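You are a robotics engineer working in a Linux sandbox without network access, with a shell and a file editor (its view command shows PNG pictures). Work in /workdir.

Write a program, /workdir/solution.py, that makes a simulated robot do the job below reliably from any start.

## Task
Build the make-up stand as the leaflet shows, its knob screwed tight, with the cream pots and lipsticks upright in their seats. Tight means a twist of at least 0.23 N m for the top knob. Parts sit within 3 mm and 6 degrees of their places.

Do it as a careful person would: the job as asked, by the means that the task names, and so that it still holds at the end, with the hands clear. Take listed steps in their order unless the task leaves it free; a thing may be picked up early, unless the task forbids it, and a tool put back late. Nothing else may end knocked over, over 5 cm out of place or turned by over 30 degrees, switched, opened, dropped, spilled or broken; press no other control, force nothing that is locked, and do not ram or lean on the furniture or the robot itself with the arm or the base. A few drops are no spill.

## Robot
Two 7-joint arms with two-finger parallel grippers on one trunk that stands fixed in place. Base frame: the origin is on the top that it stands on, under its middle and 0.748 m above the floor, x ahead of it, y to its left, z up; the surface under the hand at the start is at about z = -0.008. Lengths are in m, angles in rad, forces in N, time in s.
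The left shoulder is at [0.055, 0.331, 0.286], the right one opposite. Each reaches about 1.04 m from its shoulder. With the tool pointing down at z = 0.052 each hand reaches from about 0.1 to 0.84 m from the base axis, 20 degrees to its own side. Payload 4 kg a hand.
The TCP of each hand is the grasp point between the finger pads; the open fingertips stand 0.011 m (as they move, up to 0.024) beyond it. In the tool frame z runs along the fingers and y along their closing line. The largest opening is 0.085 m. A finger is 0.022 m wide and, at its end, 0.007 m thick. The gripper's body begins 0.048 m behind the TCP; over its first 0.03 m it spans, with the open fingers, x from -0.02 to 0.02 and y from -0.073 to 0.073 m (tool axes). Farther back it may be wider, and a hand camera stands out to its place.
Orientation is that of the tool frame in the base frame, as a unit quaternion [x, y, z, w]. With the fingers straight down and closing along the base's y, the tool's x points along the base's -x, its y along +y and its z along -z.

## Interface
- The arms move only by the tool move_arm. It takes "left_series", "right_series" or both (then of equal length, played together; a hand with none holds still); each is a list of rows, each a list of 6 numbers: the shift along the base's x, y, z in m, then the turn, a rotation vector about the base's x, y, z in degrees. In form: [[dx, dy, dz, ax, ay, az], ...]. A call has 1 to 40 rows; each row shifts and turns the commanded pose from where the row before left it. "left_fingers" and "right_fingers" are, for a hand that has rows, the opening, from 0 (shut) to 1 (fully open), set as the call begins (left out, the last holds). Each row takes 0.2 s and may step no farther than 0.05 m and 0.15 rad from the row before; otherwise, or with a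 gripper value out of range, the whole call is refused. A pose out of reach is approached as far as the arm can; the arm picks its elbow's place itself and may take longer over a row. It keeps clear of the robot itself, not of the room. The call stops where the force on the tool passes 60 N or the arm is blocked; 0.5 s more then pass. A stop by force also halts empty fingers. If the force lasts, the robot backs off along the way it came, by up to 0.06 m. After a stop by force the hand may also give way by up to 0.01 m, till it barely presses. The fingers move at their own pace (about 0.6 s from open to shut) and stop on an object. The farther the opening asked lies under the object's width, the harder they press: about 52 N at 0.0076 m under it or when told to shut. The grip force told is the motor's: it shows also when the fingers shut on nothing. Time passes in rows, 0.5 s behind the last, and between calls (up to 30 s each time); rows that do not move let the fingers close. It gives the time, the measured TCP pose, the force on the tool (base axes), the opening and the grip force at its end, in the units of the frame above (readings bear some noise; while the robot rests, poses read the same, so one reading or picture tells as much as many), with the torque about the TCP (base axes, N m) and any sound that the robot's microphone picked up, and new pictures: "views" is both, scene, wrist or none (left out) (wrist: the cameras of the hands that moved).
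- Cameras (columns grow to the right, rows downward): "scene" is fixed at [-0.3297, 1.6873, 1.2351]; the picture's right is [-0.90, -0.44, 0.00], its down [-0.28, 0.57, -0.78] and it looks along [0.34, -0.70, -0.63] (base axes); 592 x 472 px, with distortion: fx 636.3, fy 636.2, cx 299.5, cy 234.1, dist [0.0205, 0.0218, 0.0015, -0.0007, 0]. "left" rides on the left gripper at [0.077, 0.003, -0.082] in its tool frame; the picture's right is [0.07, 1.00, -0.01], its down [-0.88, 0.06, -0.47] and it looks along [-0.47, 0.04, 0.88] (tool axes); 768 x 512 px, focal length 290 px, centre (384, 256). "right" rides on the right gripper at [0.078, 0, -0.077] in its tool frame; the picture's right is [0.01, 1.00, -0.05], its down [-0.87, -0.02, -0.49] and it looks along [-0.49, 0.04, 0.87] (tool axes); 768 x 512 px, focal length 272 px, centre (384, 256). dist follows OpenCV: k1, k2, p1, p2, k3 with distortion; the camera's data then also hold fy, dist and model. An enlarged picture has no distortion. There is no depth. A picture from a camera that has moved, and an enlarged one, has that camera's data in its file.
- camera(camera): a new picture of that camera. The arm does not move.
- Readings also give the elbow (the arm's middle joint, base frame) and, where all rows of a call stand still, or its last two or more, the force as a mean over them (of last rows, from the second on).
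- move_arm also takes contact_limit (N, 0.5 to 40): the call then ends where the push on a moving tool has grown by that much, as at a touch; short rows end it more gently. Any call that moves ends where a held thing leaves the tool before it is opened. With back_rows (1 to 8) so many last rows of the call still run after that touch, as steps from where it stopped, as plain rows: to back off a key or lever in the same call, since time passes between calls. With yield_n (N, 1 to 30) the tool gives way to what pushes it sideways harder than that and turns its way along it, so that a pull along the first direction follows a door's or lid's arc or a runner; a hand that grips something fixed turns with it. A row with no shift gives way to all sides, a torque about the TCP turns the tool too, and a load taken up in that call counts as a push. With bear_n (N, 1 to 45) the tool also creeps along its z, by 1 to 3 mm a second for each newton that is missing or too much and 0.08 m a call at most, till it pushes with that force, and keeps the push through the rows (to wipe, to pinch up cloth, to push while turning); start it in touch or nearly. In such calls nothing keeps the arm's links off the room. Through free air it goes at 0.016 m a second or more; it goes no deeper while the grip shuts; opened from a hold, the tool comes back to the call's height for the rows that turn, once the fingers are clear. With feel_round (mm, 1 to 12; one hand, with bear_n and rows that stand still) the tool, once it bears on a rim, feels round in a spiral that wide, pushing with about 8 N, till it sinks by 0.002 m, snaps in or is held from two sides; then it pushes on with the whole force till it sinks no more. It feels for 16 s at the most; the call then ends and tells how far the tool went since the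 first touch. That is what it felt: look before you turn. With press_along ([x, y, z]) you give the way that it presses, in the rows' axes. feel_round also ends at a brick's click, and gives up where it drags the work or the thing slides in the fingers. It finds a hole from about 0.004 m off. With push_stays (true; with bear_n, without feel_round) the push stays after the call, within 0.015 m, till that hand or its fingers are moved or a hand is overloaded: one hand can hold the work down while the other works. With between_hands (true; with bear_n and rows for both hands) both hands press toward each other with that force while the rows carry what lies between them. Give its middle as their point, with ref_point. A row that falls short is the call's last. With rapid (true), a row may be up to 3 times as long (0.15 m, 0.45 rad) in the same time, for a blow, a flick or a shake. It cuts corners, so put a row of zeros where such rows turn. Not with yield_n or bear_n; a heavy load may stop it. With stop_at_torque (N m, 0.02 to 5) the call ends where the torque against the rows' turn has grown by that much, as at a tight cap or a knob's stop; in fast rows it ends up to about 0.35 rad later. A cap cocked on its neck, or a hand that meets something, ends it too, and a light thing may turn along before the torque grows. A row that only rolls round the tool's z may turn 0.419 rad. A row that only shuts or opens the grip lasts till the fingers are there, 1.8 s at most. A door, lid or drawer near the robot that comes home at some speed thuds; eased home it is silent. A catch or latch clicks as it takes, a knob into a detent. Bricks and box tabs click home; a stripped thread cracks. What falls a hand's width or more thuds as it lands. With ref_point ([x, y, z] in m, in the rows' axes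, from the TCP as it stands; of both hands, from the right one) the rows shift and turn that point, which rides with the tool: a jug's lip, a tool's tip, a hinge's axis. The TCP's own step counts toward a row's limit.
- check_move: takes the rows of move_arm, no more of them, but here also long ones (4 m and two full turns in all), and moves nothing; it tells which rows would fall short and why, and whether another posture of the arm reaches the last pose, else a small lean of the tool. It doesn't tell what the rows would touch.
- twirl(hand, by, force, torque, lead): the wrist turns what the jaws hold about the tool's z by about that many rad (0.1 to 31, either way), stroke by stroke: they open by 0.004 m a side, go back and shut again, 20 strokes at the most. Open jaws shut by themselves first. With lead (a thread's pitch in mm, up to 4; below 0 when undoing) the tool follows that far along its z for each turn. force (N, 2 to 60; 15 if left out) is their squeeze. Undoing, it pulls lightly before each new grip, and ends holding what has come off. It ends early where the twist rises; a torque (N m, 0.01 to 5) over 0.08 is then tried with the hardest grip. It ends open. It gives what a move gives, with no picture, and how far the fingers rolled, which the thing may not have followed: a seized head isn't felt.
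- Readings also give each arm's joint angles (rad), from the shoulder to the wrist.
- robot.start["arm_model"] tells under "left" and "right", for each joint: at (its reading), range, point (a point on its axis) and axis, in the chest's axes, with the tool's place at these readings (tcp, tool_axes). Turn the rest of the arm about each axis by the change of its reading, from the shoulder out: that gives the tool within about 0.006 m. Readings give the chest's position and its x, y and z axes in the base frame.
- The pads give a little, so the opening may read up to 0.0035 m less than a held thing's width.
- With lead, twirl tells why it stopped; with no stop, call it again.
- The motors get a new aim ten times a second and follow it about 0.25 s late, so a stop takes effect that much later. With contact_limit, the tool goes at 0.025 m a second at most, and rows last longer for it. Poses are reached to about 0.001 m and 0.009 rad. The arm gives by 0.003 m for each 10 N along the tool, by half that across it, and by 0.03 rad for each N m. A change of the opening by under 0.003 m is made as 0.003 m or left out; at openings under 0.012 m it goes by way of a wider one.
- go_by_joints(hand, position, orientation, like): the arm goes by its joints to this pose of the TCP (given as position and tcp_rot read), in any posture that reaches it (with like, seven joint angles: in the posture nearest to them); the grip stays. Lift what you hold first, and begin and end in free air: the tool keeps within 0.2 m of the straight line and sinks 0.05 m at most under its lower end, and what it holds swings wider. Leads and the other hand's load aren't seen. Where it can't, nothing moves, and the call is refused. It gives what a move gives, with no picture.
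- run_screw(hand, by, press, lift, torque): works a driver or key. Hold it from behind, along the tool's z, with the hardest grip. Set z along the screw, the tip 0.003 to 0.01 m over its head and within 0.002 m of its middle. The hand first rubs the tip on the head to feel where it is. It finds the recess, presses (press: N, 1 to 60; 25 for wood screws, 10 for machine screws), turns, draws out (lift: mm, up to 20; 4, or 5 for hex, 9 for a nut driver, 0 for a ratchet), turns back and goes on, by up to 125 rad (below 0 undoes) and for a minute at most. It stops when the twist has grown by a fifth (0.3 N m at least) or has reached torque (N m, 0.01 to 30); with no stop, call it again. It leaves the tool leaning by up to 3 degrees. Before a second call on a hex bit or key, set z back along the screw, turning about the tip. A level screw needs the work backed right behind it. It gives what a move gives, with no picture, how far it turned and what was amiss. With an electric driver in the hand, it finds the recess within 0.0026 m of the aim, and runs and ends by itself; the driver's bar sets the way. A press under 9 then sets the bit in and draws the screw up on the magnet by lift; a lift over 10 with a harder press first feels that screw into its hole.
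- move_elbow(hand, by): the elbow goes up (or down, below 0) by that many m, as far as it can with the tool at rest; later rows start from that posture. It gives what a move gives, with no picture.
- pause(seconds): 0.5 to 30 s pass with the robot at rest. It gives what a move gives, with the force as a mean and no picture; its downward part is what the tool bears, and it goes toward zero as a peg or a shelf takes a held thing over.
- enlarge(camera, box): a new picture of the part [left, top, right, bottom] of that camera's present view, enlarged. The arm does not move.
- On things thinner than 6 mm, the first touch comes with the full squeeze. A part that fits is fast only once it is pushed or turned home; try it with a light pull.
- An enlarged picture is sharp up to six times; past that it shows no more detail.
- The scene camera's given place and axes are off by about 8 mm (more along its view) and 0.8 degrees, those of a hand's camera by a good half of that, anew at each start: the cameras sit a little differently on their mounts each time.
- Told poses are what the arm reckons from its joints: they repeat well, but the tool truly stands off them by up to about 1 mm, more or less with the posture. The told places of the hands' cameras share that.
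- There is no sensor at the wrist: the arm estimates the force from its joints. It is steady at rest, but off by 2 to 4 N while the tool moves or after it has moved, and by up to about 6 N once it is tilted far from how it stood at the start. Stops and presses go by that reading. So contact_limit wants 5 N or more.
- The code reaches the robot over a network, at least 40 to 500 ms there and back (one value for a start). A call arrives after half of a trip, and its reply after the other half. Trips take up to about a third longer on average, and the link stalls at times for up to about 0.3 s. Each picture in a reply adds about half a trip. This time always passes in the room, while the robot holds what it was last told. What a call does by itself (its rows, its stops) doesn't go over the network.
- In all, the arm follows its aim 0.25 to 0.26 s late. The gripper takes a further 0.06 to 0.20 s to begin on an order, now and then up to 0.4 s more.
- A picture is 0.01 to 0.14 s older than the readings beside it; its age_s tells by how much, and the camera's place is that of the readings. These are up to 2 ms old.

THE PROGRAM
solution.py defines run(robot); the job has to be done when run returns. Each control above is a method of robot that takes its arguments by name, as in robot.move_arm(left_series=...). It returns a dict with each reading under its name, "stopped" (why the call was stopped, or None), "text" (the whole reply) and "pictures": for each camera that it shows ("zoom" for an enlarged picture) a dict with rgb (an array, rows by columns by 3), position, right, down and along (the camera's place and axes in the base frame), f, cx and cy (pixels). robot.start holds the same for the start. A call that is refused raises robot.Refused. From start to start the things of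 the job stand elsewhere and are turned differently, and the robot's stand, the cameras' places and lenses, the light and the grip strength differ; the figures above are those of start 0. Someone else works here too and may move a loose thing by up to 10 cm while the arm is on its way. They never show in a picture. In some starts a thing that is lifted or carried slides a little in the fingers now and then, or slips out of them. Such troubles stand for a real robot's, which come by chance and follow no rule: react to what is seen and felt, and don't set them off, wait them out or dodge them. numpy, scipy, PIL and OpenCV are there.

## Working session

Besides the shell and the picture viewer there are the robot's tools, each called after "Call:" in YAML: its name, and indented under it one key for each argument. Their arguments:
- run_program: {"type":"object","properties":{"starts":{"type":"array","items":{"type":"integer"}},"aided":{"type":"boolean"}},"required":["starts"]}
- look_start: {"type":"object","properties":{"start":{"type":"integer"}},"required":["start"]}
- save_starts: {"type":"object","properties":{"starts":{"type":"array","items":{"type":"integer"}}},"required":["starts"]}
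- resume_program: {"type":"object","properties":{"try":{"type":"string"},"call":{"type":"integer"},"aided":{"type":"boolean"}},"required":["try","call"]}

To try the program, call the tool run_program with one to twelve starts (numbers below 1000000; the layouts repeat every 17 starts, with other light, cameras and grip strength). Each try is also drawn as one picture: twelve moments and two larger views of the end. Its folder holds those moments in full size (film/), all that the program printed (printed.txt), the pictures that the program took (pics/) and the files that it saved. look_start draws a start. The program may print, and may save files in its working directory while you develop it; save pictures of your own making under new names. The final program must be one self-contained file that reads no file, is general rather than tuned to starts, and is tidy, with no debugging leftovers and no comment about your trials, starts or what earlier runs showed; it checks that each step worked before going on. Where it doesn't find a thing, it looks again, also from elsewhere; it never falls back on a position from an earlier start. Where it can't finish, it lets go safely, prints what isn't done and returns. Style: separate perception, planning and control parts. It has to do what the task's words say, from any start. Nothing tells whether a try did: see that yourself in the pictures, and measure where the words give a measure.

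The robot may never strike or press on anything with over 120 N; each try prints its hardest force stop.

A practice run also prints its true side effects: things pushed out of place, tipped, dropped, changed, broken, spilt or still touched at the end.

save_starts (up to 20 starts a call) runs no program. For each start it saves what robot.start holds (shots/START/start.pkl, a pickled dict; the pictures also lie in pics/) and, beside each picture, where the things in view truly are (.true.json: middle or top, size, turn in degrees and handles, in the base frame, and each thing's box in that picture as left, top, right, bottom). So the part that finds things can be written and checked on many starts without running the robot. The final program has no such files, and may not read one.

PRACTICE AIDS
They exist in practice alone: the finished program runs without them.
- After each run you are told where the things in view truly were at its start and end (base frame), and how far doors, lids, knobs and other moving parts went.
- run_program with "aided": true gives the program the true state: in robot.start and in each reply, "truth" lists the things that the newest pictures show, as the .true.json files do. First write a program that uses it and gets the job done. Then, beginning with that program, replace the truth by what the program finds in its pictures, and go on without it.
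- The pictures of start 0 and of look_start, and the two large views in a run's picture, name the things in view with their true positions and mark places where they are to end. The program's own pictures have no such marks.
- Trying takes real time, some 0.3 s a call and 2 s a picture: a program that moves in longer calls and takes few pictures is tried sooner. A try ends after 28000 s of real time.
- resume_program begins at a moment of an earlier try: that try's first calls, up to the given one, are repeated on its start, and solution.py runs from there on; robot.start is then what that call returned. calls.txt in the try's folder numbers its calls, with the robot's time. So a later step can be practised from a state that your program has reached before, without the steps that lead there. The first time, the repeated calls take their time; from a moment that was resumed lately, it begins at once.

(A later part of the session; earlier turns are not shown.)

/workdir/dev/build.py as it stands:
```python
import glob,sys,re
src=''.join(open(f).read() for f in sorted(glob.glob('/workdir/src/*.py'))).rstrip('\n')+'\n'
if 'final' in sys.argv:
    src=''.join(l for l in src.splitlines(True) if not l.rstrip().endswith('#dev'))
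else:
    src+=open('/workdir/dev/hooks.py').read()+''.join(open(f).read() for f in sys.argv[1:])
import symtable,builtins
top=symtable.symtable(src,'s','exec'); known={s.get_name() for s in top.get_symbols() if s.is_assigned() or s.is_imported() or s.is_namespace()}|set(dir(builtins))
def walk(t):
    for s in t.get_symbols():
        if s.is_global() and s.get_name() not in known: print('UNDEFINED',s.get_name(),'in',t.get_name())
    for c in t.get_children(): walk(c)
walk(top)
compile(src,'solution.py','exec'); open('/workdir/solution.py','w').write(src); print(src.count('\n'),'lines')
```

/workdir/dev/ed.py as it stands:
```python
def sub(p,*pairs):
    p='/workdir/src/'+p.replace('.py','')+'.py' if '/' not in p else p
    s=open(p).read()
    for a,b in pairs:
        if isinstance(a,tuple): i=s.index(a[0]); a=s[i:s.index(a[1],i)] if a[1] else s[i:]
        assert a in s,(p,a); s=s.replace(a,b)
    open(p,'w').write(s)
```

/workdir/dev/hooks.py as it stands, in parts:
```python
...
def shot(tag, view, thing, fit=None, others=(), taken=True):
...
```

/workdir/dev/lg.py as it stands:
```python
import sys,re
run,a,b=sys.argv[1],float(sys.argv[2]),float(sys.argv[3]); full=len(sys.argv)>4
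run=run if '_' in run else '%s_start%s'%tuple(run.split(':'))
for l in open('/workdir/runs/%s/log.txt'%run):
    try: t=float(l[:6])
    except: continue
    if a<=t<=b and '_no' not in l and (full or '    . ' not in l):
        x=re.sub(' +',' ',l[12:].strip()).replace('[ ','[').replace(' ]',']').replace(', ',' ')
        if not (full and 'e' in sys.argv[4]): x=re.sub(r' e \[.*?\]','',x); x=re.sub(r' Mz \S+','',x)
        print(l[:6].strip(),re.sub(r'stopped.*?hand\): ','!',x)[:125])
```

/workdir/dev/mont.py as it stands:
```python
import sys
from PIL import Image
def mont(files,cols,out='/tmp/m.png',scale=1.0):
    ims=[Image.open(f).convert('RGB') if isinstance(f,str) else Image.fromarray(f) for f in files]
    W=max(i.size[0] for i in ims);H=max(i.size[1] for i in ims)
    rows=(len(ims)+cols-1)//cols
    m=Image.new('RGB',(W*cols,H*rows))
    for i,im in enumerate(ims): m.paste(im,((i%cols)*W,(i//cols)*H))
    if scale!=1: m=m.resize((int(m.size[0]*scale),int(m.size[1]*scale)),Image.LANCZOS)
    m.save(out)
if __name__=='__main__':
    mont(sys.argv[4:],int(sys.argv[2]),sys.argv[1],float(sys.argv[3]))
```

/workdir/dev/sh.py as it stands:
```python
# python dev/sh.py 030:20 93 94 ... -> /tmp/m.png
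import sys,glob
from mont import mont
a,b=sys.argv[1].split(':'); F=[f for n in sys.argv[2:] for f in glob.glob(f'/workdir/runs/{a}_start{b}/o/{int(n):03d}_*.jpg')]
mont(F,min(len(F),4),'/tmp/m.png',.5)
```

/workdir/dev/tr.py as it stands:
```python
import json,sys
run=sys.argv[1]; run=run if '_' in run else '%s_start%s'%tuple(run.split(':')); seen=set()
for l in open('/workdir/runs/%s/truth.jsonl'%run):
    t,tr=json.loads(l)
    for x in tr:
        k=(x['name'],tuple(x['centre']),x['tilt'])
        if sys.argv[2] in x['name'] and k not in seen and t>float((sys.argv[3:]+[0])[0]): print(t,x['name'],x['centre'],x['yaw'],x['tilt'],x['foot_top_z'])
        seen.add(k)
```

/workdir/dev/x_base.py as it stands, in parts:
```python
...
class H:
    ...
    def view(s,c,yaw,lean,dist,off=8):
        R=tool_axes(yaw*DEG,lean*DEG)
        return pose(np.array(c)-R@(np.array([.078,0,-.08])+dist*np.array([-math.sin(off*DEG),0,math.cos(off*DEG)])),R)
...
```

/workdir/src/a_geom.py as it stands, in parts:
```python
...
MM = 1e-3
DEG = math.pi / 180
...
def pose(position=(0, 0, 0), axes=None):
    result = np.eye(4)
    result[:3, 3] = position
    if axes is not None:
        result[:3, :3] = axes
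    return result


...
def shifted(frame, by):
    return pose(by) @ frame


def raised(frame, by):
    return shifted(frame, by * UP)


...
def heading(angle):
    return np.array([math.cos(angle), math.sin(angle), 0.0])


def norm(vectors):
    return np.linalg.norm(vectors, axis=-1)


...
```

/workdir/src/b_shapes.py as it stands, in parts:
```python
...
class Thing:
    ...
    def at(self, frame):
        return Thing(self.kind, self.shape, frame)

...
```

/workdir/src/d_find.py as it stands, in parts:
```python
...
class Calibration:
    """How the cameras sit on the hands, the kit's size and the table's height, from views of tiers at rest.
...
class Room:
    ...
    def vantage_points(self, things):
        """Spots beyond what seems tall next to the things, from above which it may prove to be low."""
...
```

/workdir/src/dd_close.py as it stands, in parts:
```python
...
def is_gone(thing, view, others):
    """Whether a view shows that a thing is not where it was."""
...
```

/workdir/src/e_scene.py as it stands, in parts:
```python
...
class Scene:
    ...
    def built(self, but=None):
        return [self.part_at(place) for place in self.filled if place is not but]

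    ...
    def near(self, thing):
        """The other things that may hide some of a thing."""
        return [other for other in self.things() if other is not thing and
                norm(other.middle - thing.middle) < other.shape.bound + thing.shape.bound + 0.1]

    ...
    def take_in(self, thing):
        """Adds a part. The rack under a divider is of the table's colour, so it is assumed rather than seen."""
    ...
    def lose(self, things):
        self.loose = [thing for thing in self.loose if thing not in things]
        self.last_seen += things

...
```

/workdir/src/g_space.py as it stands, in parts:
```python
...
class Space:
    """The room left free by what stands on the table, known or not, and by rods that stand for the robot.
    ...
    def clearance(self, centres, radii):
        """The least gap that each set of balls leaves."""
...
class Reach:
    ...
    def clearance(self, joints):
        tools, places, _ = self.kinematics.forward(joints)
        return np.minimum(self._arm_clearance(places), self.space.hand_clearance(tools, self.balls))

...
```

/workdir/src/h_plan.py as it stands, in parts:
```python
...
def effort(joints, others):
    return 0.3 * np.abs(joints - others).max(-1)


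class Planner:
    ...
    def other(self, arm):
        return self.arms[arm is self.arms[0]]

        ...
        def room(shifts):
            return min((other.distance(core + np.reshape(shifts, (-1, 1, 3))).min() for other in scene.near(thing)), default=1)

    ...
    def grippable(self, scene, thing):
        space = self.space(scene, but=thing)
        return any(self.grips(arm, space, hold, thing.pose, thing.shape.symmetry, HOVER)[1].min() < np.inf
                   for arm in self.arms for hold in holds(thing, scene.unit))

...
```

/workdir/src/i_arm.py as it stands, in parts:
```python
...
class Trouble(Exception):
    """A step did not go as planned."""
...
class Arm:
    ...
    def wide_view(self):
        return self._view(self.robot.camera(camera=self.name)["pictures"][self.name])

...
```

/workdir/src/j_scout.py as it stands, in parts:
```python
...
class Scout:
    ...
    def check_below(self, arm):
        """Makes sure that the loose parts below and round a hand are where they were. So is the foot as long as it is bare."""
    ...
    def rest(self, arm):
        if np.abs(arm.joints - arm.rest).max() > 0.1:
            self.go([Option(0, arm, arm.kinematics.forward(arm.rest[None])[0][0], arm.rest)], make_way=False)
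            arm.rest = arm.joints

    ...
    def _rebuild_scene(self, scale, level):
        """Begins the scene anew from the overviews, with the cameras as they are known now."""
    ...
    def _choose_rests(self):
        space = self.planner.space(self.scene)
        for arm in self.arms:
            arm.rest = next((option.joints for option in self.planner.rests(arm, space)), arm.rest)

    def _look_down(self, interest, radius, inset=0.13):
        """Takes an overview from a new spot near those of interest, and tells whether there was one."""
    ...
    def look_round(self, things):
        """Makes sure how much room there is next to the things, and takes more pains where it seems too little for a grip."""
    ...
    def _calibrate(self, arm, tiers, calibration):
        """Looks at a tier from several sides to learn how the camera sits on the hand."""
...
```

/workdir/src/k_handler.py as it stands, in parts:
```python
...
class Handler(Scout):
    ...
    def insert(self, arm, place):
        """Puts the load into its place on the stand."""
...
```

View /tmp/m.png

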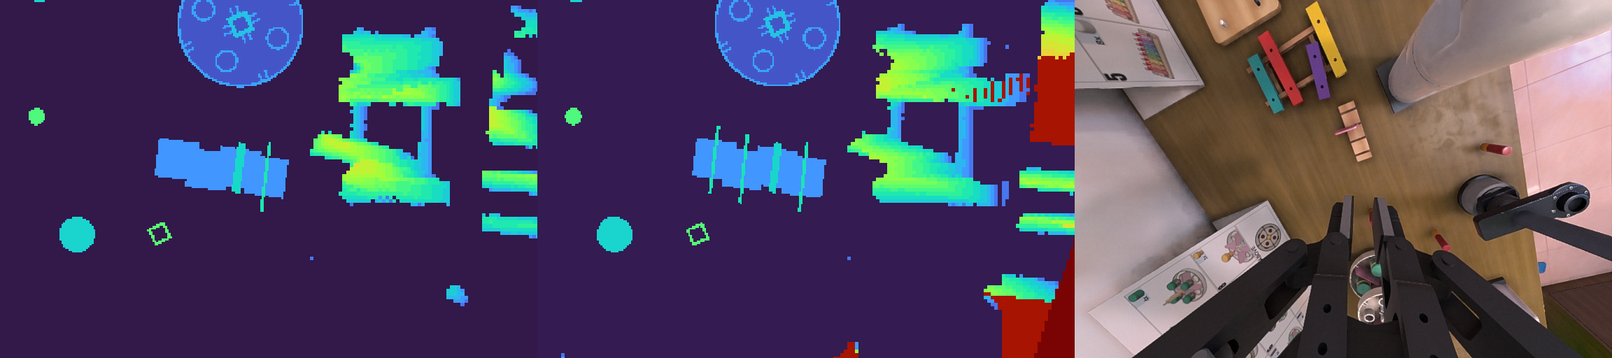

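```bash
cd /workdir; cat > /tmp/e.py <<'EOF'
import sys; sys.path.insert(0,'/workdir/dev')
from ed import sub
sub('j_scout', (('    def look_round(','    def _calibrate('),'''    def look_round(self, things):
        """Makes sure how much room there is next to the things. Where it seems too little for a grip, it looks from all sides."""
        scene = self.scene
        with contextlib.suppress(Trouble):
            while self._look_down(list(scene.room.vantage_points(things)), 0.06):
                pass
            self.overviews = []
            for _ in range(7):
                things = [thing for thing in things if not self.planner.grippable(scene, thing)]
                ring = [thing.middle + 0.24 * heading(turn * 60 * DEG) for thing in things for turn in range(6)]
                if not self._look_down(ring, 0.2, inset=0.04):
                    break
        self.overviews = []
        self._choose_rests()

'''),
('''                discs.update({disc.kind: (disc, scale) for''','''                discs.update({disc.kind: (disc, scale, view.eye) for'''),
("for kind, (disc, scale) in discs.items()])","for kind, (disc, scale, _) in discs.items()])"),
(('''        self.scene.lose([disc for disc in self.scene.loose''','''        self._rebuild_scene(calibration'''),'''        if not any("tier" in kind for kind in discs):
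            raise Trouble("the tiers are nowhere to be seen")
        calibration = Calibration(np.median([scale for _, scale, _ in discs.values()]))
        for arm in sorted(self.arms, key=lambda arm: -effort(arm.joints, arm.rest)):
            self.scene.lose([disc for disc in self.scene.loose if disc.kind in discs])
            for disc, scale, eye in discs.values():
                self.scene.take_in(disc.at(shifted(disc.pose, (disc.middle - eye) * (calibration.scale / scale - 1))))
            self._calibrate(arm, [disc for disc in self.scene.loose if disc.kind in discs and "tier" in disc.kind], calibration)
'''))
sub('h_plan', ("costs += [abs(side - math.copysign(1, shoulder[1])) + 0.1 * abs(yaw) for side, yaw in sides]",
"costs += [abs(side - math.copysign(1, shoulder[1])) + 0.1 * abs(yaw) + min(self.variety, 1) * self.chance.random() for side, yaw in sides]"))
sub('e_scene', ('''        if "divider" in thing.kind and not thing.tipped and not self.filled:
''','''        if "divider" in thing.kind and not thing.tipped and not self.filled:
            thing.pose = raised(thing.pose, max(self.room.level + 4 * MM - thing.pose[2, 3], 0))
'''))
EOF
python /tmp/e.py; python dev/lg.py 032:35 470 560 | grep -v "search"; ls runs/032_start35/o | grep gone; python dev/sh.py 032:35 $(ls runs/032_start35/o | grep gone | cut -c1-3 | sed 's/^0*//')
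```

```text
471.1 FIT 059 held long divider q 0.99 w 0.99 n 134 [-0. -0.1 0. -0.1 -0.1 0.2]
471.1 DOWN long divider 0 0 off [-0.1 -0.2 0.5 -0.4 -0.2 0.]
475.8 FIT 060 left long divider q 0.98 w 0.74 n 583 [0.5 -0.3 -0.7 -0.1 -0.2 -0.2]
475.8 LEFT long divider off [0.5 -0.3 -0.7 -0.1 -0.2 -0.2]
475.8 PICK right pot [0.111 0.135 0.019] cost 1.2 lean 10
486.7 TROUBLE a knob is no longer where it was
503.3 found knob [0.091 -0.052 0.016] yaw 86 tilt 0.1 [np.float64(1.03)]
503.3 PICK right pot [0.111 0.135 0.019] cost 1.2 lean 10
512.4 TROUBLE a knob is no longer where it was
528.9 found knob [0.092 -0.052 0.017] yaw 85 tilt 0.1 [np.float64(1.03)]
528.9 PICK right pot [0.111 0.135 0.019] cost 1.2 lean 10
537.7 TROUBLE a knob is no longer where it was
549.2 found knob [0.092 -0.052 0.017] yaw 106 tilt 0.1 [np.float64(0.93)]
549.2 PICK right pot [0.334 -0.174 0.019] cost 1.1 lean 10
557.9 FIT 064 find pot q 0.99 w 0.95 n 368 [-0.1 0.5 1. -0.2 -0. 0.8]
559.1 FIT 065 find pot q 0.99 w 0.95 n 373 [0.4 0.4 0.6 -0.1 -0. 0.1]
061_gone.jpg
062_gone.jpg
063_gone.jpg
```

View /tmp/m.png

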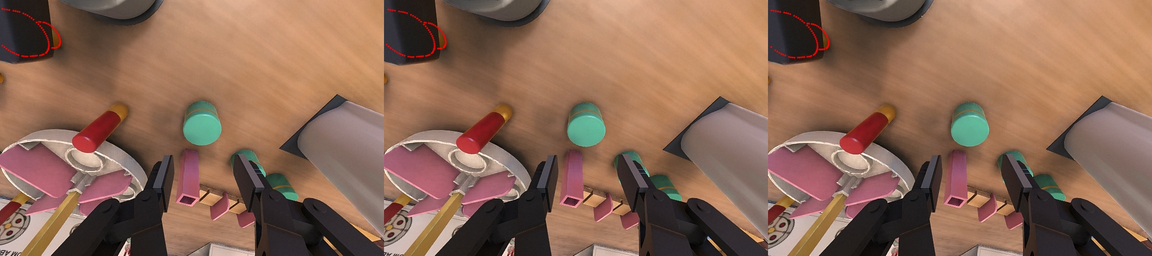

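```bash
cd /workdir; cat > /tmp/e.py <<'EOF'
import sys; sys.path.insert(0,'/workdir/dev')
from ed import sub
sub('j_scout', (('    def check_below(','    def rest('),'''    def check_below(self, arm):
        """Makes sure that the loose parts below and round a hand are where they were. So is the foot as long as it is bare."""
        view, scene = arm.wide_view(), self.scene
        fixtures = Space(scene.room, [], self.planner.trunk)
        for thing in scene.loose + scene.built() * (len(scene.filled) == 1):
            others = [other for other in scene.near(thing) if norm(other.middle - thing.middle) > MM]
            in_view = fixtures.clearance(np.linspace(view.eye, thing.middle, 20)[:16], 0.015) > 0
            if in_view and norm((thing.middle - arm.pose[:3, 3])[:2]) < 0.25 and is_gone(thing, view, others):
                shot("gone", view, thing)  #dev
                scene.stand_sure &= thing in scene.loose
                scene.lose([thing])
                raise Trouble(f"a {thing.kind} is no longer where it was")

'''))
EOF
python /tmp/e.py; python dev/build.py dev/x_job.py
```

```text
2805 lines
```

Call:
run_program:
  starts: [26,36,37,38,39,40,41]
  aided: true

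```text
start 26: the program ran to its end; ended at 1401 s after 821 calls; force stops 0; side effects: none; picture: runs/033_start26/film.png
truly, at the start (base frame, m): stand foot middle [0.33, 0.122, 0.068], turned -58.0 degrees; large tier middle [0.477, 0.322, 0.004], turned -96.0 degrees; small tier middle [0.369, -0.307, 0.004], turned -66.0 degrees; square sleeve middle [0.136, -0.216, 0.025], turned 114.0 degrees; long divider middle [0.219, -0.236, 0.015], turned -7.0 degrees; long divider middle [0.207, -0.269, 0.015], turned 174.0 degrees; long divider middle [0.323, 0.315, 0.015], turned 2.0 degrees; long divider middle [0.199, -0.335, 0.015], turned -7.0 degrees; short divider middle [0.311, 0.382, 0.011], turned 1.0 degrees; short divider middle [0.321, 0.349, 0.011], turned -179.0 degrees; short divider middle [0.21, -0.303, 0.011], turned -8.0 degrees; short divider middle [0.324, 0.281, 0.011], turned 1.0 degrees; cream pot middle [0.135, -0.124, 0.008], turned -33.0 degrees; lipstick middle [0.267, -0.079, 0.024], turned 70.0 degrees; cream pot middle [0.415, -0.082, 0.008], turned -11.0 degrees; lipstick middle [0.191, 0.176, 0.024], turned -2.0 degrees
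truly, at the end (base frame, m): large tier middle [0.33, 0.12, 0.021], turned -151.0 degrees; small tier middle [0.33, 0.12, 0.12], turned -60.0 degrees; square sleeve middle [0.33, 0.12, 0.07], turned 29.0 degrees; long divider middle [0.305, 0.165, 0.03], turned 119.0 degrees; long divider middle [0.356, 0.075, 0.03], turned 119.0 degrees; long divider middle [0.286, 0.095, 0.03], turned 29.0 degrees; long divider middle [0.375, 0.146, 0.03], turned 29.0 degrees; short divider middle [0.365, 0.141, 0.125], turned 30.0 degrees; short divider middle [0.31, 0.155, 0.125], turned 120.0 degrees; short divider middle [0.349, 0.086, 0.125], turned -60.0 degrees; short divider middle [0.295, 0.101, 0.125], turned 30.0 degrees; cream pot middle [0.384, 0.105, 0.029], turned -6.0 degrees; lipstick middle [0.318, 0.077, 0.143], turned -96.0 degrees; cream pot middle [0.345, 0.173, 0.029], turned -164.0 degrees; lipstick middle [0.341, 0.163, 0.143], turned -10.0 degrees; cream pot middle [0.278, 0.136, 0.029], turned 40.0 degrees
Trying again: the lipstick slipped out of the fingers.
t 1384 cpu 105 rss 376

start 36: the program ran to its end; ended at 1173 s after 831 calls; force stops 0; side effects: none; picture: runs/033_start36/film.png
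truly, at the start (base frame, m): stand foot middle [0.227, 0.114, 0.086], turned 70.0 degrees; large tier middle [0.445, 0.51, 0.015], turned -99.0 degrees; small tier middle [0.464, -0.076, 0.015], turned -77.0 degrees; square sleeve middle [0.314, 0.281, 0.039], turned -38.0 degrees; long divider middle [0.213, 0.577, 0.027], turned -3.0 degrees; long divider middle [0.211, 0.54, 0.027], turned -3.0 degrees; long divider middle [0.209, 0.502, 0.027], turned -3.0 degrees; long divider middle [0.207, 0.465, 0.027], turned -3.0 degrees; short divider middle [0.294, -0.039, 0.023], turned -29.0 degrees; short divider middle [0.276, -0.072, 0.023], turned -29.0 degrees; short divider middle [0.258, -0.105, 0.023], turned -29.0 degrees; short divider middle [0.24, -0.138, 0.023], turned -29.0 degrees; cream pot middle [0.303, 0.351, 0.019], turned -108.0 degrees; lipstick middle [0.502, 0.129, 0.037], turned -131.0 degrees; cream pot middle [0.16, 0.398, 0.019], turned 91.0 degrees; lipstick middle [0.398, 0.178, 0.037], turned 149.0 degrees
truly, at the end (base frame, m): large tier middle [0.281, 0.119, 0.034], turned 175.0 degrees; small tier middle [0.281, 0.119, 0.143], turned -94.0 degrees; square sleeve middle [0.281, 0.119, 0.089], turned -4.0 degrees; long divider middle [0.276, 0.063, 0.044], turned -94.0 degrees; long divider middle [0.285, 0.176, 0.044], turned 85.0 degrees; long divider middle [0.223, 0.124, 0.044], turned 176.0 degrees; long divider middle [0.338, 0.115, 0.044], turned -4.0 degrees; short divider middle [0.277, 0.075, 0.149], turned -94.0 degrees; short divider middle [0.284, 0.164, 0.149], turned -94.0 degrees; short divider middle [0.237, 0.123, 0.149], turned -4.0 degrees; short divider middle [0.324, 0.116, 0.149], turned -4.0 degrees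; cream pot middle [0.327, 0.158, 0.042], turned -112.0 degrees; lipstick middle [0.317, 0.152, 0.169], turned -107.0 degrees; cream pot middle [0.32, 0.073, 0.042], turned 41.0 degrees; lipstick middle [0.25, 0.157, 0.169], turned 146.0 degrees; cream pot middle [0.242, 0.165, 0.042], turned 175.0 degrees
Trying again: no arm can get to where it is needed.
t 1161 cpu 102 rss 365

start 37: the program ran to its end; ended at 1275 s after 791 calls; force stops 0; side effects: none; picture: runs/033_start37/film.png
truly, at the start (base frame, m): stand foot middle [0.264, 0.111, 0.081], turned -16.0 degrees; large tier middle [0.489, 0.365, 0.008], turned -94.0 degrees; small tier middle [0.453, -0.255, 0.008], turned 160.0 degrees; square sleeve middle [0.25, -0.072, 0.032], turned -90.0 degrees; long divider middle [0.264, 0.36, 0.019], turned 15.0 degrees; long divider middle [0.274, 0.322, 0.019], turned 15.0 degrees; long divider middle [0.284, 0.285, 0.019], turned 15.0 degrees; long divider middle [0.293, 0.247, 0.019], turned 15.0 degrees; short divider middle [0.25, -0.156, 0.015], turned 18.0 degrees; short divider middle [0.253, -0.196, 0.015], turned 18.0 degrees; short divider middle [0.274, -0.23, 0.015], turned 18.0 degrees; short divider middle [0.286, -0.267, 0.015], turned 18.0 degrees; cream pot middle [0.468, 0.176, 0.012], turned -96.0 degrees; lipstick middle [0.35, -0.036, 0.03], turned -159.0 degrees; cream pot middle [0.154, 0.305, 0.012], turned -91.0 degrees; lipstick middle [0.409, 0.011, 0.03], turned -59.0 degrees
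truly, at the end (base frame, m): large tier middle [0.26, 0.062, 0.027], turned -137.0 degrees; small tier middle [0.261, 0.062, 0.14], turned -136.0 degrees; square sleeve middle [0.26, 0.062, 0.083], turned 43.0 degrees; long divider middle [0.302, 0.019, 0.038], turned -47.0 degrees; long divider middle [0.217, 0.021, 0.038], turned -136.0 degrees; long divider middle [0.22, 0.105, 0.038], turned 133.0 degrees; long divider middle [0.304, 0.103, 0.038], turned 44.0 degrees; short divider middle [0.294, 0.094, 0.146], turned 44.0 degrees; short divider middle [0.292, 0.029, 0.146], turned -46.0 degrees; short divider middle [0.228, 0.031, 0.146], turned 44.0 degrees; short divider middle [0.229, 0.096, 0.146], turned 134.0 degrees; cream pot middle [0.198, 0.064, 0.036], turned -148.0 degrees; lipstick middle [0.312, 0.061, 0.167], turned -146.0 degrees; cream pot middle [0.263, 0.126, 0.036], turned -9.0 degrees; lipstick middle [0.262, 0.113, 0.167], turned -51.0 degrees; cream pot middle [0.259, 0.0, 0.036], turned 162.0 degrees
Trying again: the large tier is not where it was.
t 1261 cpu 115 rss 364

start 38: the program ran to its end; ended at 1205 s after 708 calls; force stops 0; side effects: none; picture: runs/033_start38/film.png
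truly, at the start (base frame, m): stand foot middle [0.311, -0.014, 0.08], turned -73.0 degrees; large tier middle [0.47, 0.3, 0.013], turned -97.0 degrees; small tier middle [0.536, -0.294, 0.013], turned -65.0 degrees; square sleeve middle [0.515, -0.132, 0.035], turned -7.0 degrees; long divider middle [0.38, -0.343, 0.023], turned 159.0 degrees; long divider middle [0.299, 0.284, 0.023], turned -9.0 degrees; long divider middle [0.287, 0.25, 0.023], turned -10.0 degrees; long divider middle [0.305, 0.32, 0.023], turned 171.0 degrees; short divider middle [0.404, -0.276, 0.02], turned -20.0 degrees; short divider middle [0.392, -0.309, 0.02], turned -20.0 degrees; short divider middle [0.289, 0.214, 0.02], turned -8.0 degrees; short divider middle [0.359, -0.373, 0.02], turned -21.0 degrees; cream pot middle [0.18, 0.079, 0.017], turned -48.0 degrees; lipstick middle [0.126, 0.127, 0.033], turned 157.0 degrees; cream pot middle [0.499, -0.067, 0.017], turned -179.0 degrees; lipstick middle [0.229, -0.199, 0.033], turned 141.0 degrees
truly, at the end (base frame, m): large tier middle [0.314, -0.012, 0.03], turned -78.0 degrees; small tier middle [0.314, -0.013, 0.134], turned -78.0 degrees; square sleeve middle [0.314, -0.013, 0.082], turned 102.0 degrees; long divider middle [0.302, 0.041, 0.04], turned -78.0 degrees; long divider middle [0.326, -0.066, 0.04], turned -78.0 degrees; long divider middle [0.26, -0.024, 0.04], turned -168.0 degrees; long divider middle [0.367, -0.001, 0.04], turned -168.0 degrees; short divider middle [0.306, 0.029, 0.14], turned 102.0 degrees; short divider middle [0.356, -0.004, 0.14], turned 12.0 degrees; short divider middle [0.274, -0.022, 0.14], turned 12.0 degrees; short divider middle [0.323, -0.055, 0.14], turned -78.0 degrees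; cream pot middle [0.265, 0.02, 0.038], turned -48.0 degrees; lipstick middle [0.276, 0.012, 0.159], turned -134.0 degrees; cream pot middle [0.363, -0.044, 0.038], turned 46.0 degrees; lipstick middle [0.289, -0.052, 0.159], turned 160.0 degrees; cream pot middle [0.345, 0.037, 0.038], turned 25.0 degrees
t 1190 cpu 96 rss 357

start 39: the program ran to its end; ended at 1259 s after 812 calls; force stops 0; side effects: none; picture: runs/033_start39/film.png
truly, at the start (base frame, m): stand foot middle [0.373, 0.157, 0.076], turned -152.0 degrees; large tier middle [0.477, 0.443, 0.007], turned -76.0 degrees; small tier middle [0.456, -0.109, 0.007], turned 178.0 degrees; square sleeve middle [0.162, -0.147, 0.03], turned 87.0 degrees; long divider middle [0.289, 0.497, 0.018], turned -12.0 degrees; long divider middle [0.313, -0.121, 0.018], turned 1.0 degrees; long divider middle [0.273, 0.426, 0.018], turned -15.0 degrees; long divider middle [0.312, -0.193, 0.018], turned 1.0 degrees; short divider middle [0.313, -0.085, 0.014], turned -1.0 degrees; short divider middle [0.312, -0.157, 0.014], turned 179.0 degrees; short divider middle [0.276, 0.462, 0.014], turned 165.0 degrees; short divider middle [0.259, 0.392, 0.014], turned -15.0 degrees; cream pot middle [0.225, -0.004, 0.011], turned -87.0 degrees; lipstick middle [0.21, -0.05, 0.028], turned 83.0 degrees; cream pot middle [0.194, 0.199, 0.011], turned -106.0 degrees; lipstick middle [0.115, -0.104, 0.028], turned 99.0 degrees
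truly, at the end (base frame, m): large tier middle [0.357, 0.079, 0.025], turned -67.0 degrees; small tier middle [0.357, 0.08, 0.131], turned -159.0 degrees; square sleeve middle [0.357, 0.079, 0.078], turned 112.0 degrees; long divider middle [0.409, 0.102, 0.035], turned 23.0 degrees; long divider middle [0.335, 0.131, 0.035], turned 113.0 degrees; long divider middle [0.38, 0.028, 0.035], turned -67.0 degrees; long divider middle [0.307, 0.058, 0.035], turned 23.0 degrees; short divider middle [0.341, 0.12, 0.137], turned 111.0 degrees; short divider middle [0.318, 0.064, 0.137], turned -159.0 degrees; short divider middle [0.398, 0.095, 0.137], turned -159.0 degrees; short divider middle [0.373, 0.04, 0.137], turned -69.0 degrees; cream pot middle [0.38, 0.134, 0.033], turned -58.0 degrees; lipstick middle [0.4, 0.061, 0.156], turned 104.0 degrees; cream pot middle [0.303, 0.102, 0.033], turned -137.0 degrees; lipstick middle [0.339, 0.036, 0.156], turned 135.0 degrees; cream pot middle [0.411, 0.057, 0.033], turned -154.0 degrees
Trying again: a foot is no longer where it was.
Trying again: a long divider is no longer where it was.
Trying again: a small tier is no longer where it was.
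Trying again: a long divider is no longer where it was.
Trying again: a short divider is no longer where it was.
Trying again: a short divider is no longer where it was.
t 1245 cpu 113 rss 367

start 40: the program ran to its end; ended at 1159 s after 722 calls; force stops 0; side effects: none; picture: runs/033_start40/film.png
truly, at the start (base frame, m): stand foot middle [0.313, -0.161, 0.077], turned 120.0 degrees; large tier middle [0.69, -0.314, 0.009], turned -52.0 degrees; small tier middle [0.278, 0.145, 0.009], turned -128.0 degrees; square sleeve middle [0.327, -0.37, 0.031], turned 80.0 degrees; long divider middle [0.097, 0.058, 0.02], turned 46.0 degrees; long divider middle [0.124, 0.034, 0.02], turned 48.0 degrees; long divider middle [0.153, 0.014, 0.02], turned 47.0 degrees; long divider middle [0.431, -0.355, 0.02], turned 9.0 degrees; short divider middle [0.171, -0.02, 0.016], turned 47.0 degrees; short divider middle [0.441, -0.389, 0.016], turned 8.0 degrees; short divider middle [0.446, -0.425, 0.016], turned 8.0 degrees; short divider middle [0.448, -0.461, 0.016], turned 10.0 degrees; cream pot middle [0.517, -0.194, 0.013], turned -176.0 degrees; lipstick middle [0.194, -0.21, 0.03], turned 110.0 degrees; cream pot middle [0.356, -0.009, 0.013], turned 158.0 degrees; lipstick middle [0.526, -0.133, 0.03], turned -29.0 degrees
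truly, at the end (base frame, m): large tier middle [0.316, -0.16, 0.027], turned 27.0 degrees; small tier middle [0.316, -0.159, 0.131], turned 116.0 degrees; long divider middle [0.342, -0.209, 0.037], turned -63.0 degrees; long divider middle [0.292, -0.111, 0.037], turned 117.0 degrees; long divider middle [0.267, -0.185, 0.037], turned 27.0 degrees; long divider middle [0.364, -0.135, 0.037], turned 27.0 degrees; short divider middle [0.297, -0.121, 0.137], turned 116.0 degrees; short divider middle [0.355, -0.14, 0.137], turned 26.0 degrees; short divider middle [0.335, -0.197, 0.137], turned -64.0 degrees; short divider middle [0.279, -0.178, 0.137], turned 26.0 degrees; cream pot middle [0.297, -0.215, 0.035], turned -127.0 degrees; lipstick middle [0.36, -0.174, 0.156], turned 127.0 degrees; cream pot middle [0.261, -0.142, 0.035], turned 137.0 degrees; lipstick middle [0.271, -0.144, 0.156], turned -75.0 degrees; cream pot middle [0.371, -0.178, 0.035], turned -100.0 degrees; lipstick middle [0.331, -0.115, 0.156], turned -65.0 degrees
t 1142 cpu 100 rss 353

start 41: the program ran to its end; ended at 1309 s after 929 calls; force stops 0; side effects: none; picture: runs/033_start41/film.png
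truly, at the start (base frame, m): stand foot middle [0.433, 0.1, 0.079], turned -73.0 degrees; large tier middle [0.52, 0.312, 0.01], turned -108.0 degrees; small tier middle [0.46, -0.275, 0.01], turned -100.0 degrees; square sleeve middle [0.527, 0.031, 0.033], turned -161.0 degrees; long divider middle [0.254, 0.254, 0.021], turned 9.0 degrees; long divider middle [0.269, 0.22, 0.021], turned 10.0 degrees; long divider middle [0.265, 0.182, 0.021], turned 9.0 degrees; long divider middle [0.27, 0.147, 0.021], turned 9.0 degrees; short divider middle [0.308, -0.179, 0.017], turned -16.0 degrees; short divider middle [0.298, -0.214, 0.017], turned -16.0 degrees; short divider middle [0.281, -0.247, 0.017], turned -14.0 degrees; short divider middle [0.285, -0.285, 0.017], turned -16.0 degrees; cream pot middle [0.444, -0.05, 0.014], turned 159.0 degrees; lipstick middle [0.26, -0.078, 0.031], turned 60.0 degrees; cream pot middle [0.49, -0.157, 0.014], turned -57.0 degrees; lipstick middle [0.209, -0.047, 0.031], turned -112.0 degrees
truly, at the end (base frame, m): stand foot middle [0.378, 0.001, 0.079], turned -94.0 degrees; large tier middle [0.378, 0.001, 0.028], turned 176.0 degrees; small tier middle [0.378, 0.001, 0.134], turned -94.0 degrees; square sleeve middle [0.378, 0.001, 0.081], turned 176.0 degrees; long divider middle [0.323, 0.006, 0.038], turned 176.0 degrees; long divider middle [0.374, -0.054, 0.038], turned -94.0 degrees; long divider middle [0.382, 0.057, 0.038], turned 86.0 degrees; long divider middle [0.434, -0.003, 0.038], turned -4.0 degrees; short divider middle [0.335, 0.004, 0.14], turned -4.0 degrees; short divider middle [0.381, 0.045, 0.14], turned 86.0 degrees; short divider middle [0.375, -0.041, 0.14], turned 86.0 degrees; short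 divider middle [0.42, -0.002, 0.14], turned -4.0 degrees; cream pot middle [0.417, -0.043, 0.036], turned -112.0 degrees; lipstick middle [0.409, -0.034, 0.159], turned 56.0 degrees; cream pot middle [0.34, 0.047, 0.036], turned -150.0 degrees; lipstick middle [0.414, 0.033, 0.159], turned -95.0 degrees
Trying again: the large tier is not where it was.
Trying again: the lipstick does not go into its place.
Trying again: the lipstick is no longer where it was.
t 1294 cpu 119 rss 366
```

```bash
cd /workdir; for s in 26 36 37 39 41; do echo == $s; grep -B2 "TROUBLE" runs/033_start$s/log.txt | grep -v "^--\|   \. " | cut -c1-7,14-150; done; python dev/lg.py 033:41 1130 1300 | grep -v "stand\|search" | head -50
```

```text
== 26
1194.2 INSERT left lipstick 20
1196.1 TROUBLE the lipstick slipped out of the fingers
== 36
 420.6 INSERT left long divider 4
 420.6 TROUBLE no arm can get to where it is needed
== 37
 900.6 FIT 127 stand large tier q 0.53 w 0.52 n 335 [-0.5  0.4  0.5 -0.   0.1  0.6]
 900.6 TROUBLE the large tier is not where it was
== 39
 189.9 TROUBLE a foot is no longer where it was
 292.9 TROUBLE a long divider is no longer where it was
 347.0 TROUBLE a small tier is no longer where it was
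 402.8 TROUBLE a long divider is no longer where it was
 788.3 TROUBLE a short divider is no longer where it was
 840.3 TROUBLE a short divider is no longer where it was
== 41
 821.9 FIT 128 stand large tier q 0.51 w 0.43 n 329 [-0.6 -1.5 -0.   0.2  0.   1.4]
 821.9 TROUBLE the large tier is not where it was
1210.4 TROUBLE the lipstick does not go into its place
1230.6 FIT 181 find lipstick q 0.15 w 0.10 n 289 [ 4.5  5.  -0.  -0.   0.   0.3]
1230.6 TROUBLE the lipstick is no longer where it was
1130.9 INSERT right lipstick 20
1135.9 FIT 150 held lipstick q 0.87 w 0.81 n 211 [0.7 -0.3 -0. -0.1 -0.4 0.]
1139.6 FIT 152 held lipstick q 0.83 w 0.80 n 171 [0.1 -0.1 -0. 0.1 0.5 -0.]
1139.6 DOWN lipstick 0 0 off [-0.5 0.4 0.6 0.2 0.7 -0.]
1141.8 FIT 153 left lipstick q 0.82 w 0.80 n 229 [-0.3 0.5 0.6 0.1 0.6 -0.3]
1141.8 LEFT lipstick off [-0.6 0.6 0.6 0.1 0.6 -0.3]
1141.8 PICK right lipstick [0.539 0.092 0.031] cost 0.7 lean 30
1146.2 FIT 154 find lipstick q 0.75 w 0.69 n 209 [-1.2 -1.1 -0.4 0.1 0.3 0.8]
1147.6 FIT 155 find lipstick q 0.72 w 0.70 n 213 [0.1 0.1 -0.1 0. 0.1 -1.9]
1153.1 INSERT right lipstick 19
1159.1 FIT 156 held lipstick q 0.72 w 0.67 n 186 [-0. 0. -0. 0.1 0.3 0.]
1159.1 FIT 157 slid lipstick q 0.83 w 0.80 n 141 [-9.5 0.6 2.2 1.1 17.3 -0.]
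1159.1 SLID
1163.3 FIT 159 held lipstick q 0.85 w 0.82 n 145 [-0. -0.3 -0.1 -0.2 0.2 -0.]
1163.3 DOWN lipstick 0 0 off [-0.2 -0.1 17.2 -0.2 0.3 -0.]
1166.4 FIT 160 held lipstick q 0.85 w 0.82 n 144 [0. 0. -0. 0.1 -0.1 0.]
1166.4 DOWN lipstick 0 0 off [1. 0.6 17. 0.2 -0.6 -0.1]
1169.5 FIT 161 held lipstick q 0.83 w 0.80 n 144 [-0. 0.2 -0. 0.3 -0.1 -0.]
1169.5 DOWN lipstick 1 0 off [-0.9 0.5 17. 0.3 -0.1 -0.1]
1172.7 FIT 162 held lipstick q 0.79 w 0.75 n 123 [-0.1 0.1 -0. -0. 0. 0.]
1172.7 DOWN lipstick -1 0 off [2.5 -0.6 16.6 -0.2 -0.5 -0.1]
1174.5 FIT 163 held lipstick q 0.85 w 0.84 n 146 [-0.3 0.3 0. 0.2 0.3 0.]
1178.2 FIT 165 held lipstick q 0.84 w 0.79 n 142 [0.2 -0.3 -0. -0.1 -0.3 -0.]
1178.2 DOWN lipstick 0 0 off [0.2 0.7 17.1 0. -0.5 -0.]
1181.3 FIT 166 held lipstick q 0.57 w 0.46 n 123 [-0.4 -0.1 0. 0. -0.1 0.]
1181.3 DOWN lipstick 0 0.8 off [-0.1 -0.1 17.1 -0. -0.1 -0.]
1184.3 FIT 167 held lipstick q 0.84 w 0.75 n 125 [0.3 -0. -0. -0. 0.1 -0.]
1184.3 DOWN lipstick 0 -0.8 off [0.7 1.5 17.2 -0. -0.1 0.5]
1187.4 FIT 168 held lipstick q 0.85 w 0.83 n 140 [0.4 0.1 -0. 0.1 0. -0.]
1187.4 DOWN lipstick 2 0 off [-1.3 0.8 17. 0.2 -0.2 -0.1]
1190.6 FIT 169 held lipstick q 0.80 w 0.75 n 125 [-0.2 -0.1 -0. 0. -0. -0.]
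1190.6 DOWN lipstick -2 0 off [3.8 0.4 14.7 0.5 -0.6 -0.1]
1192.5 FIT 170 held lipstick q 0.84 w 0.82 n 142 [0.4 0.1 -0. -0. 0. 0.]
1195.9 FIT 172 held lipstick q 0.83 w 0.79 n 150 [-0.6 -0.1 0. -0. 0.4 -0.]
1195.9 DOWN lipstick 0 0 off [-0.5 0.2 16.8 -0.1 0.5 -0.]
1199.0 FIT 173 held lipstick q 0.86 w 0.83 n 144 [0.2 0.3 -0. 0.2 -0. -0.]
1199.0 DOWN lipstick 1.2 0.8 off [-0.6 0.1 16.7 0.3 -0.5 -0.]
1202.2 FIT 174 held lipstick q 0.81 w 0.76 n 122 [-0.2 0. -0. -0. -0. -0.]
1202.2 DOWN lipstick -1.2 -0.8 off [3. 1.3 15.3 0.3 -0.7 0.1]
1205.3 FIT 175 held lipstick q 0.84 w 0.82 n 144 [0.5 -0.3 0. 0.1 -0.2 -0.]
1205.3 DOWN lipstick 1.2 -0.8 off [0.3 1.8 16.6 0.3 -0.5 -0.2]
1208.4 FIT 176 held lipstick q 0.84 w 0.82 n 143 [-0.3 0.3 -0. -0.1 0. 0.]
1208.4 DOWN lipstick -1.2 0.8 off [0.6 -0.7 16.8 -0.3 0.3 -0.2]
1210.4 TROUBLE the lipstick does not go into its place
1210.4 SET DOWN right lipstick [0.25 -0.12 -0.005]
1216.2 FIT 177 held lipstick q 0.83 w 0.80 n 143 [-0.3 -0.2 0. -0. -0.1 0.]
1216.2 FIT 178 slid lipstick q 0.33 w 0.23 n 180 [-1. 1.4 -1.6 2.2 1.2 -0.]
1219.7 FIT 179 held lipstick q 0.82 w 0.77 n 122 [0.1 0.2 -0. -0. 0.1 0.]
1219.7 FIT 180 slid lipstick q 0.79 w 0.70 n 194 [4.6 -7.9 4.5 -14. -7.8 0.2]
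1222.2 PICK right lipstick [0.249 -0.12 0.031] cost 0.8 lean 10
```

```bash
cd /workdir; python dev/sh.py 033:41 128 155 156 157 159 181 >/dev/null; cp /tmp/m.png /tmp/m1.png; python dev/sh.py 033:39 $(ls runs/033_start39/o | grep gone | cut -c1-3 | sed 's/^0*//'); python dev/tr.py 033:39 "" 0 | awk '$1<420' | grep -v "lipstick\|pot" | head -30; python dev/lg.py 033:36 400 470 | grep -v FIT
```

```text
2.9 stand foot [0.373, 0.157, 0.076] -152.0 0 [-0.008, 0.16]
2.9 large tier [0.477, 0.443, 0.007] -76.0 0 [-0.008, 0.022]
2.9 small tier [0.456, -0.109, 0.007] 178.0 0 [-0.008, 0.022]
2.9 square sleeve [0.162, -0.147, 0.03] 87.0 0 [-0.008, 0.067]
2.9 long divider [0.289, 0.497, 0.018] -12.0 0 [-0.003, 0.039]
2.9 long divider [0.313, -0.121, 0.018] 1.0 0 [-0.003, 0.039]
2.9 long divider [0.273, 0.426, 0.018] -15.0 0 [-0.003, 0.039]
2.9 long divider [0.312, -0.193, 0.018] 1.0 0 [-0.003, 0.039]
2.9 short divider [0.313, -0.085, 0.014] -1.0 0 [-0.003, 0.031]
2.9 short divider [0.312, -0.157, 0.014] 179.0 0 [-0.003, 0.031]
2.9 short divider [0.276, 0.462, 0.014] 165.0 0 [-0.003, 0.031]
2.9 short divider [0.259, 0.392, 0.014] -15.0 0 [-0.003, 0.031]
189.9 stand foot [0.352, 0.076, 0.076] -152.0 0 [-0.008, 0.16]
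271.5 large tier [0.265, 0.026, 0.205] -62.0 0 [0.19, 0.22]
292.9 stand foot [0.353, 0.076, 0.076] -152.0 0 [-0.008, 0.16]
292.9 large tier [0.353, 0.075, 0.025] -62.0 0 [0.01, 0.04]
347.0 large tier [0.353, 0.076, 0.025] -62.0 0 [0.01, 0.04]
347.0 long divider [0.289, 0.496, 0.018] -13.0 0 [-0.003, 0.039]
347.0 long divider [0.38, 0.026, 0.035] -62.0 0 [0.014, 0.056]
402.8 stand foot [0.353, 0.075, 0.076] -152.0 0 [-0.008, 0.16]
402.8 long divider [0.313, -0.12, 0.018] 1.0 0 [-0.003, 0.039]
402.8 long divider [0.305, 0.049, 0.035] 28.0 0 [0.014, 0.056]
402.8 short divider [0.313, -0.084, 0.014] 0.0 0 [-0.003, 0.031]
420.6 INSERT left long divider 4
420.6 TROUBLE no arm can get to where it is needed
420.6 SET DOWN left long divider [0.37 0.54 -0.001]
432.0 PICK left long divider [0.37 0.54 0.021] cost 2.3 lean 10
445.5 INSERT left long divider 4
462.0 DOWN long divider 0 0 off [-0.3 0.2 0.1 0.1 -0.1 0.]
467.3 LEFT long divider off [-1.4 0.3 0.6 0.5 0.1 0.1]
467.3 PICK left pot [0.303 0.351 0.018] cost 1.4 lean 20
```

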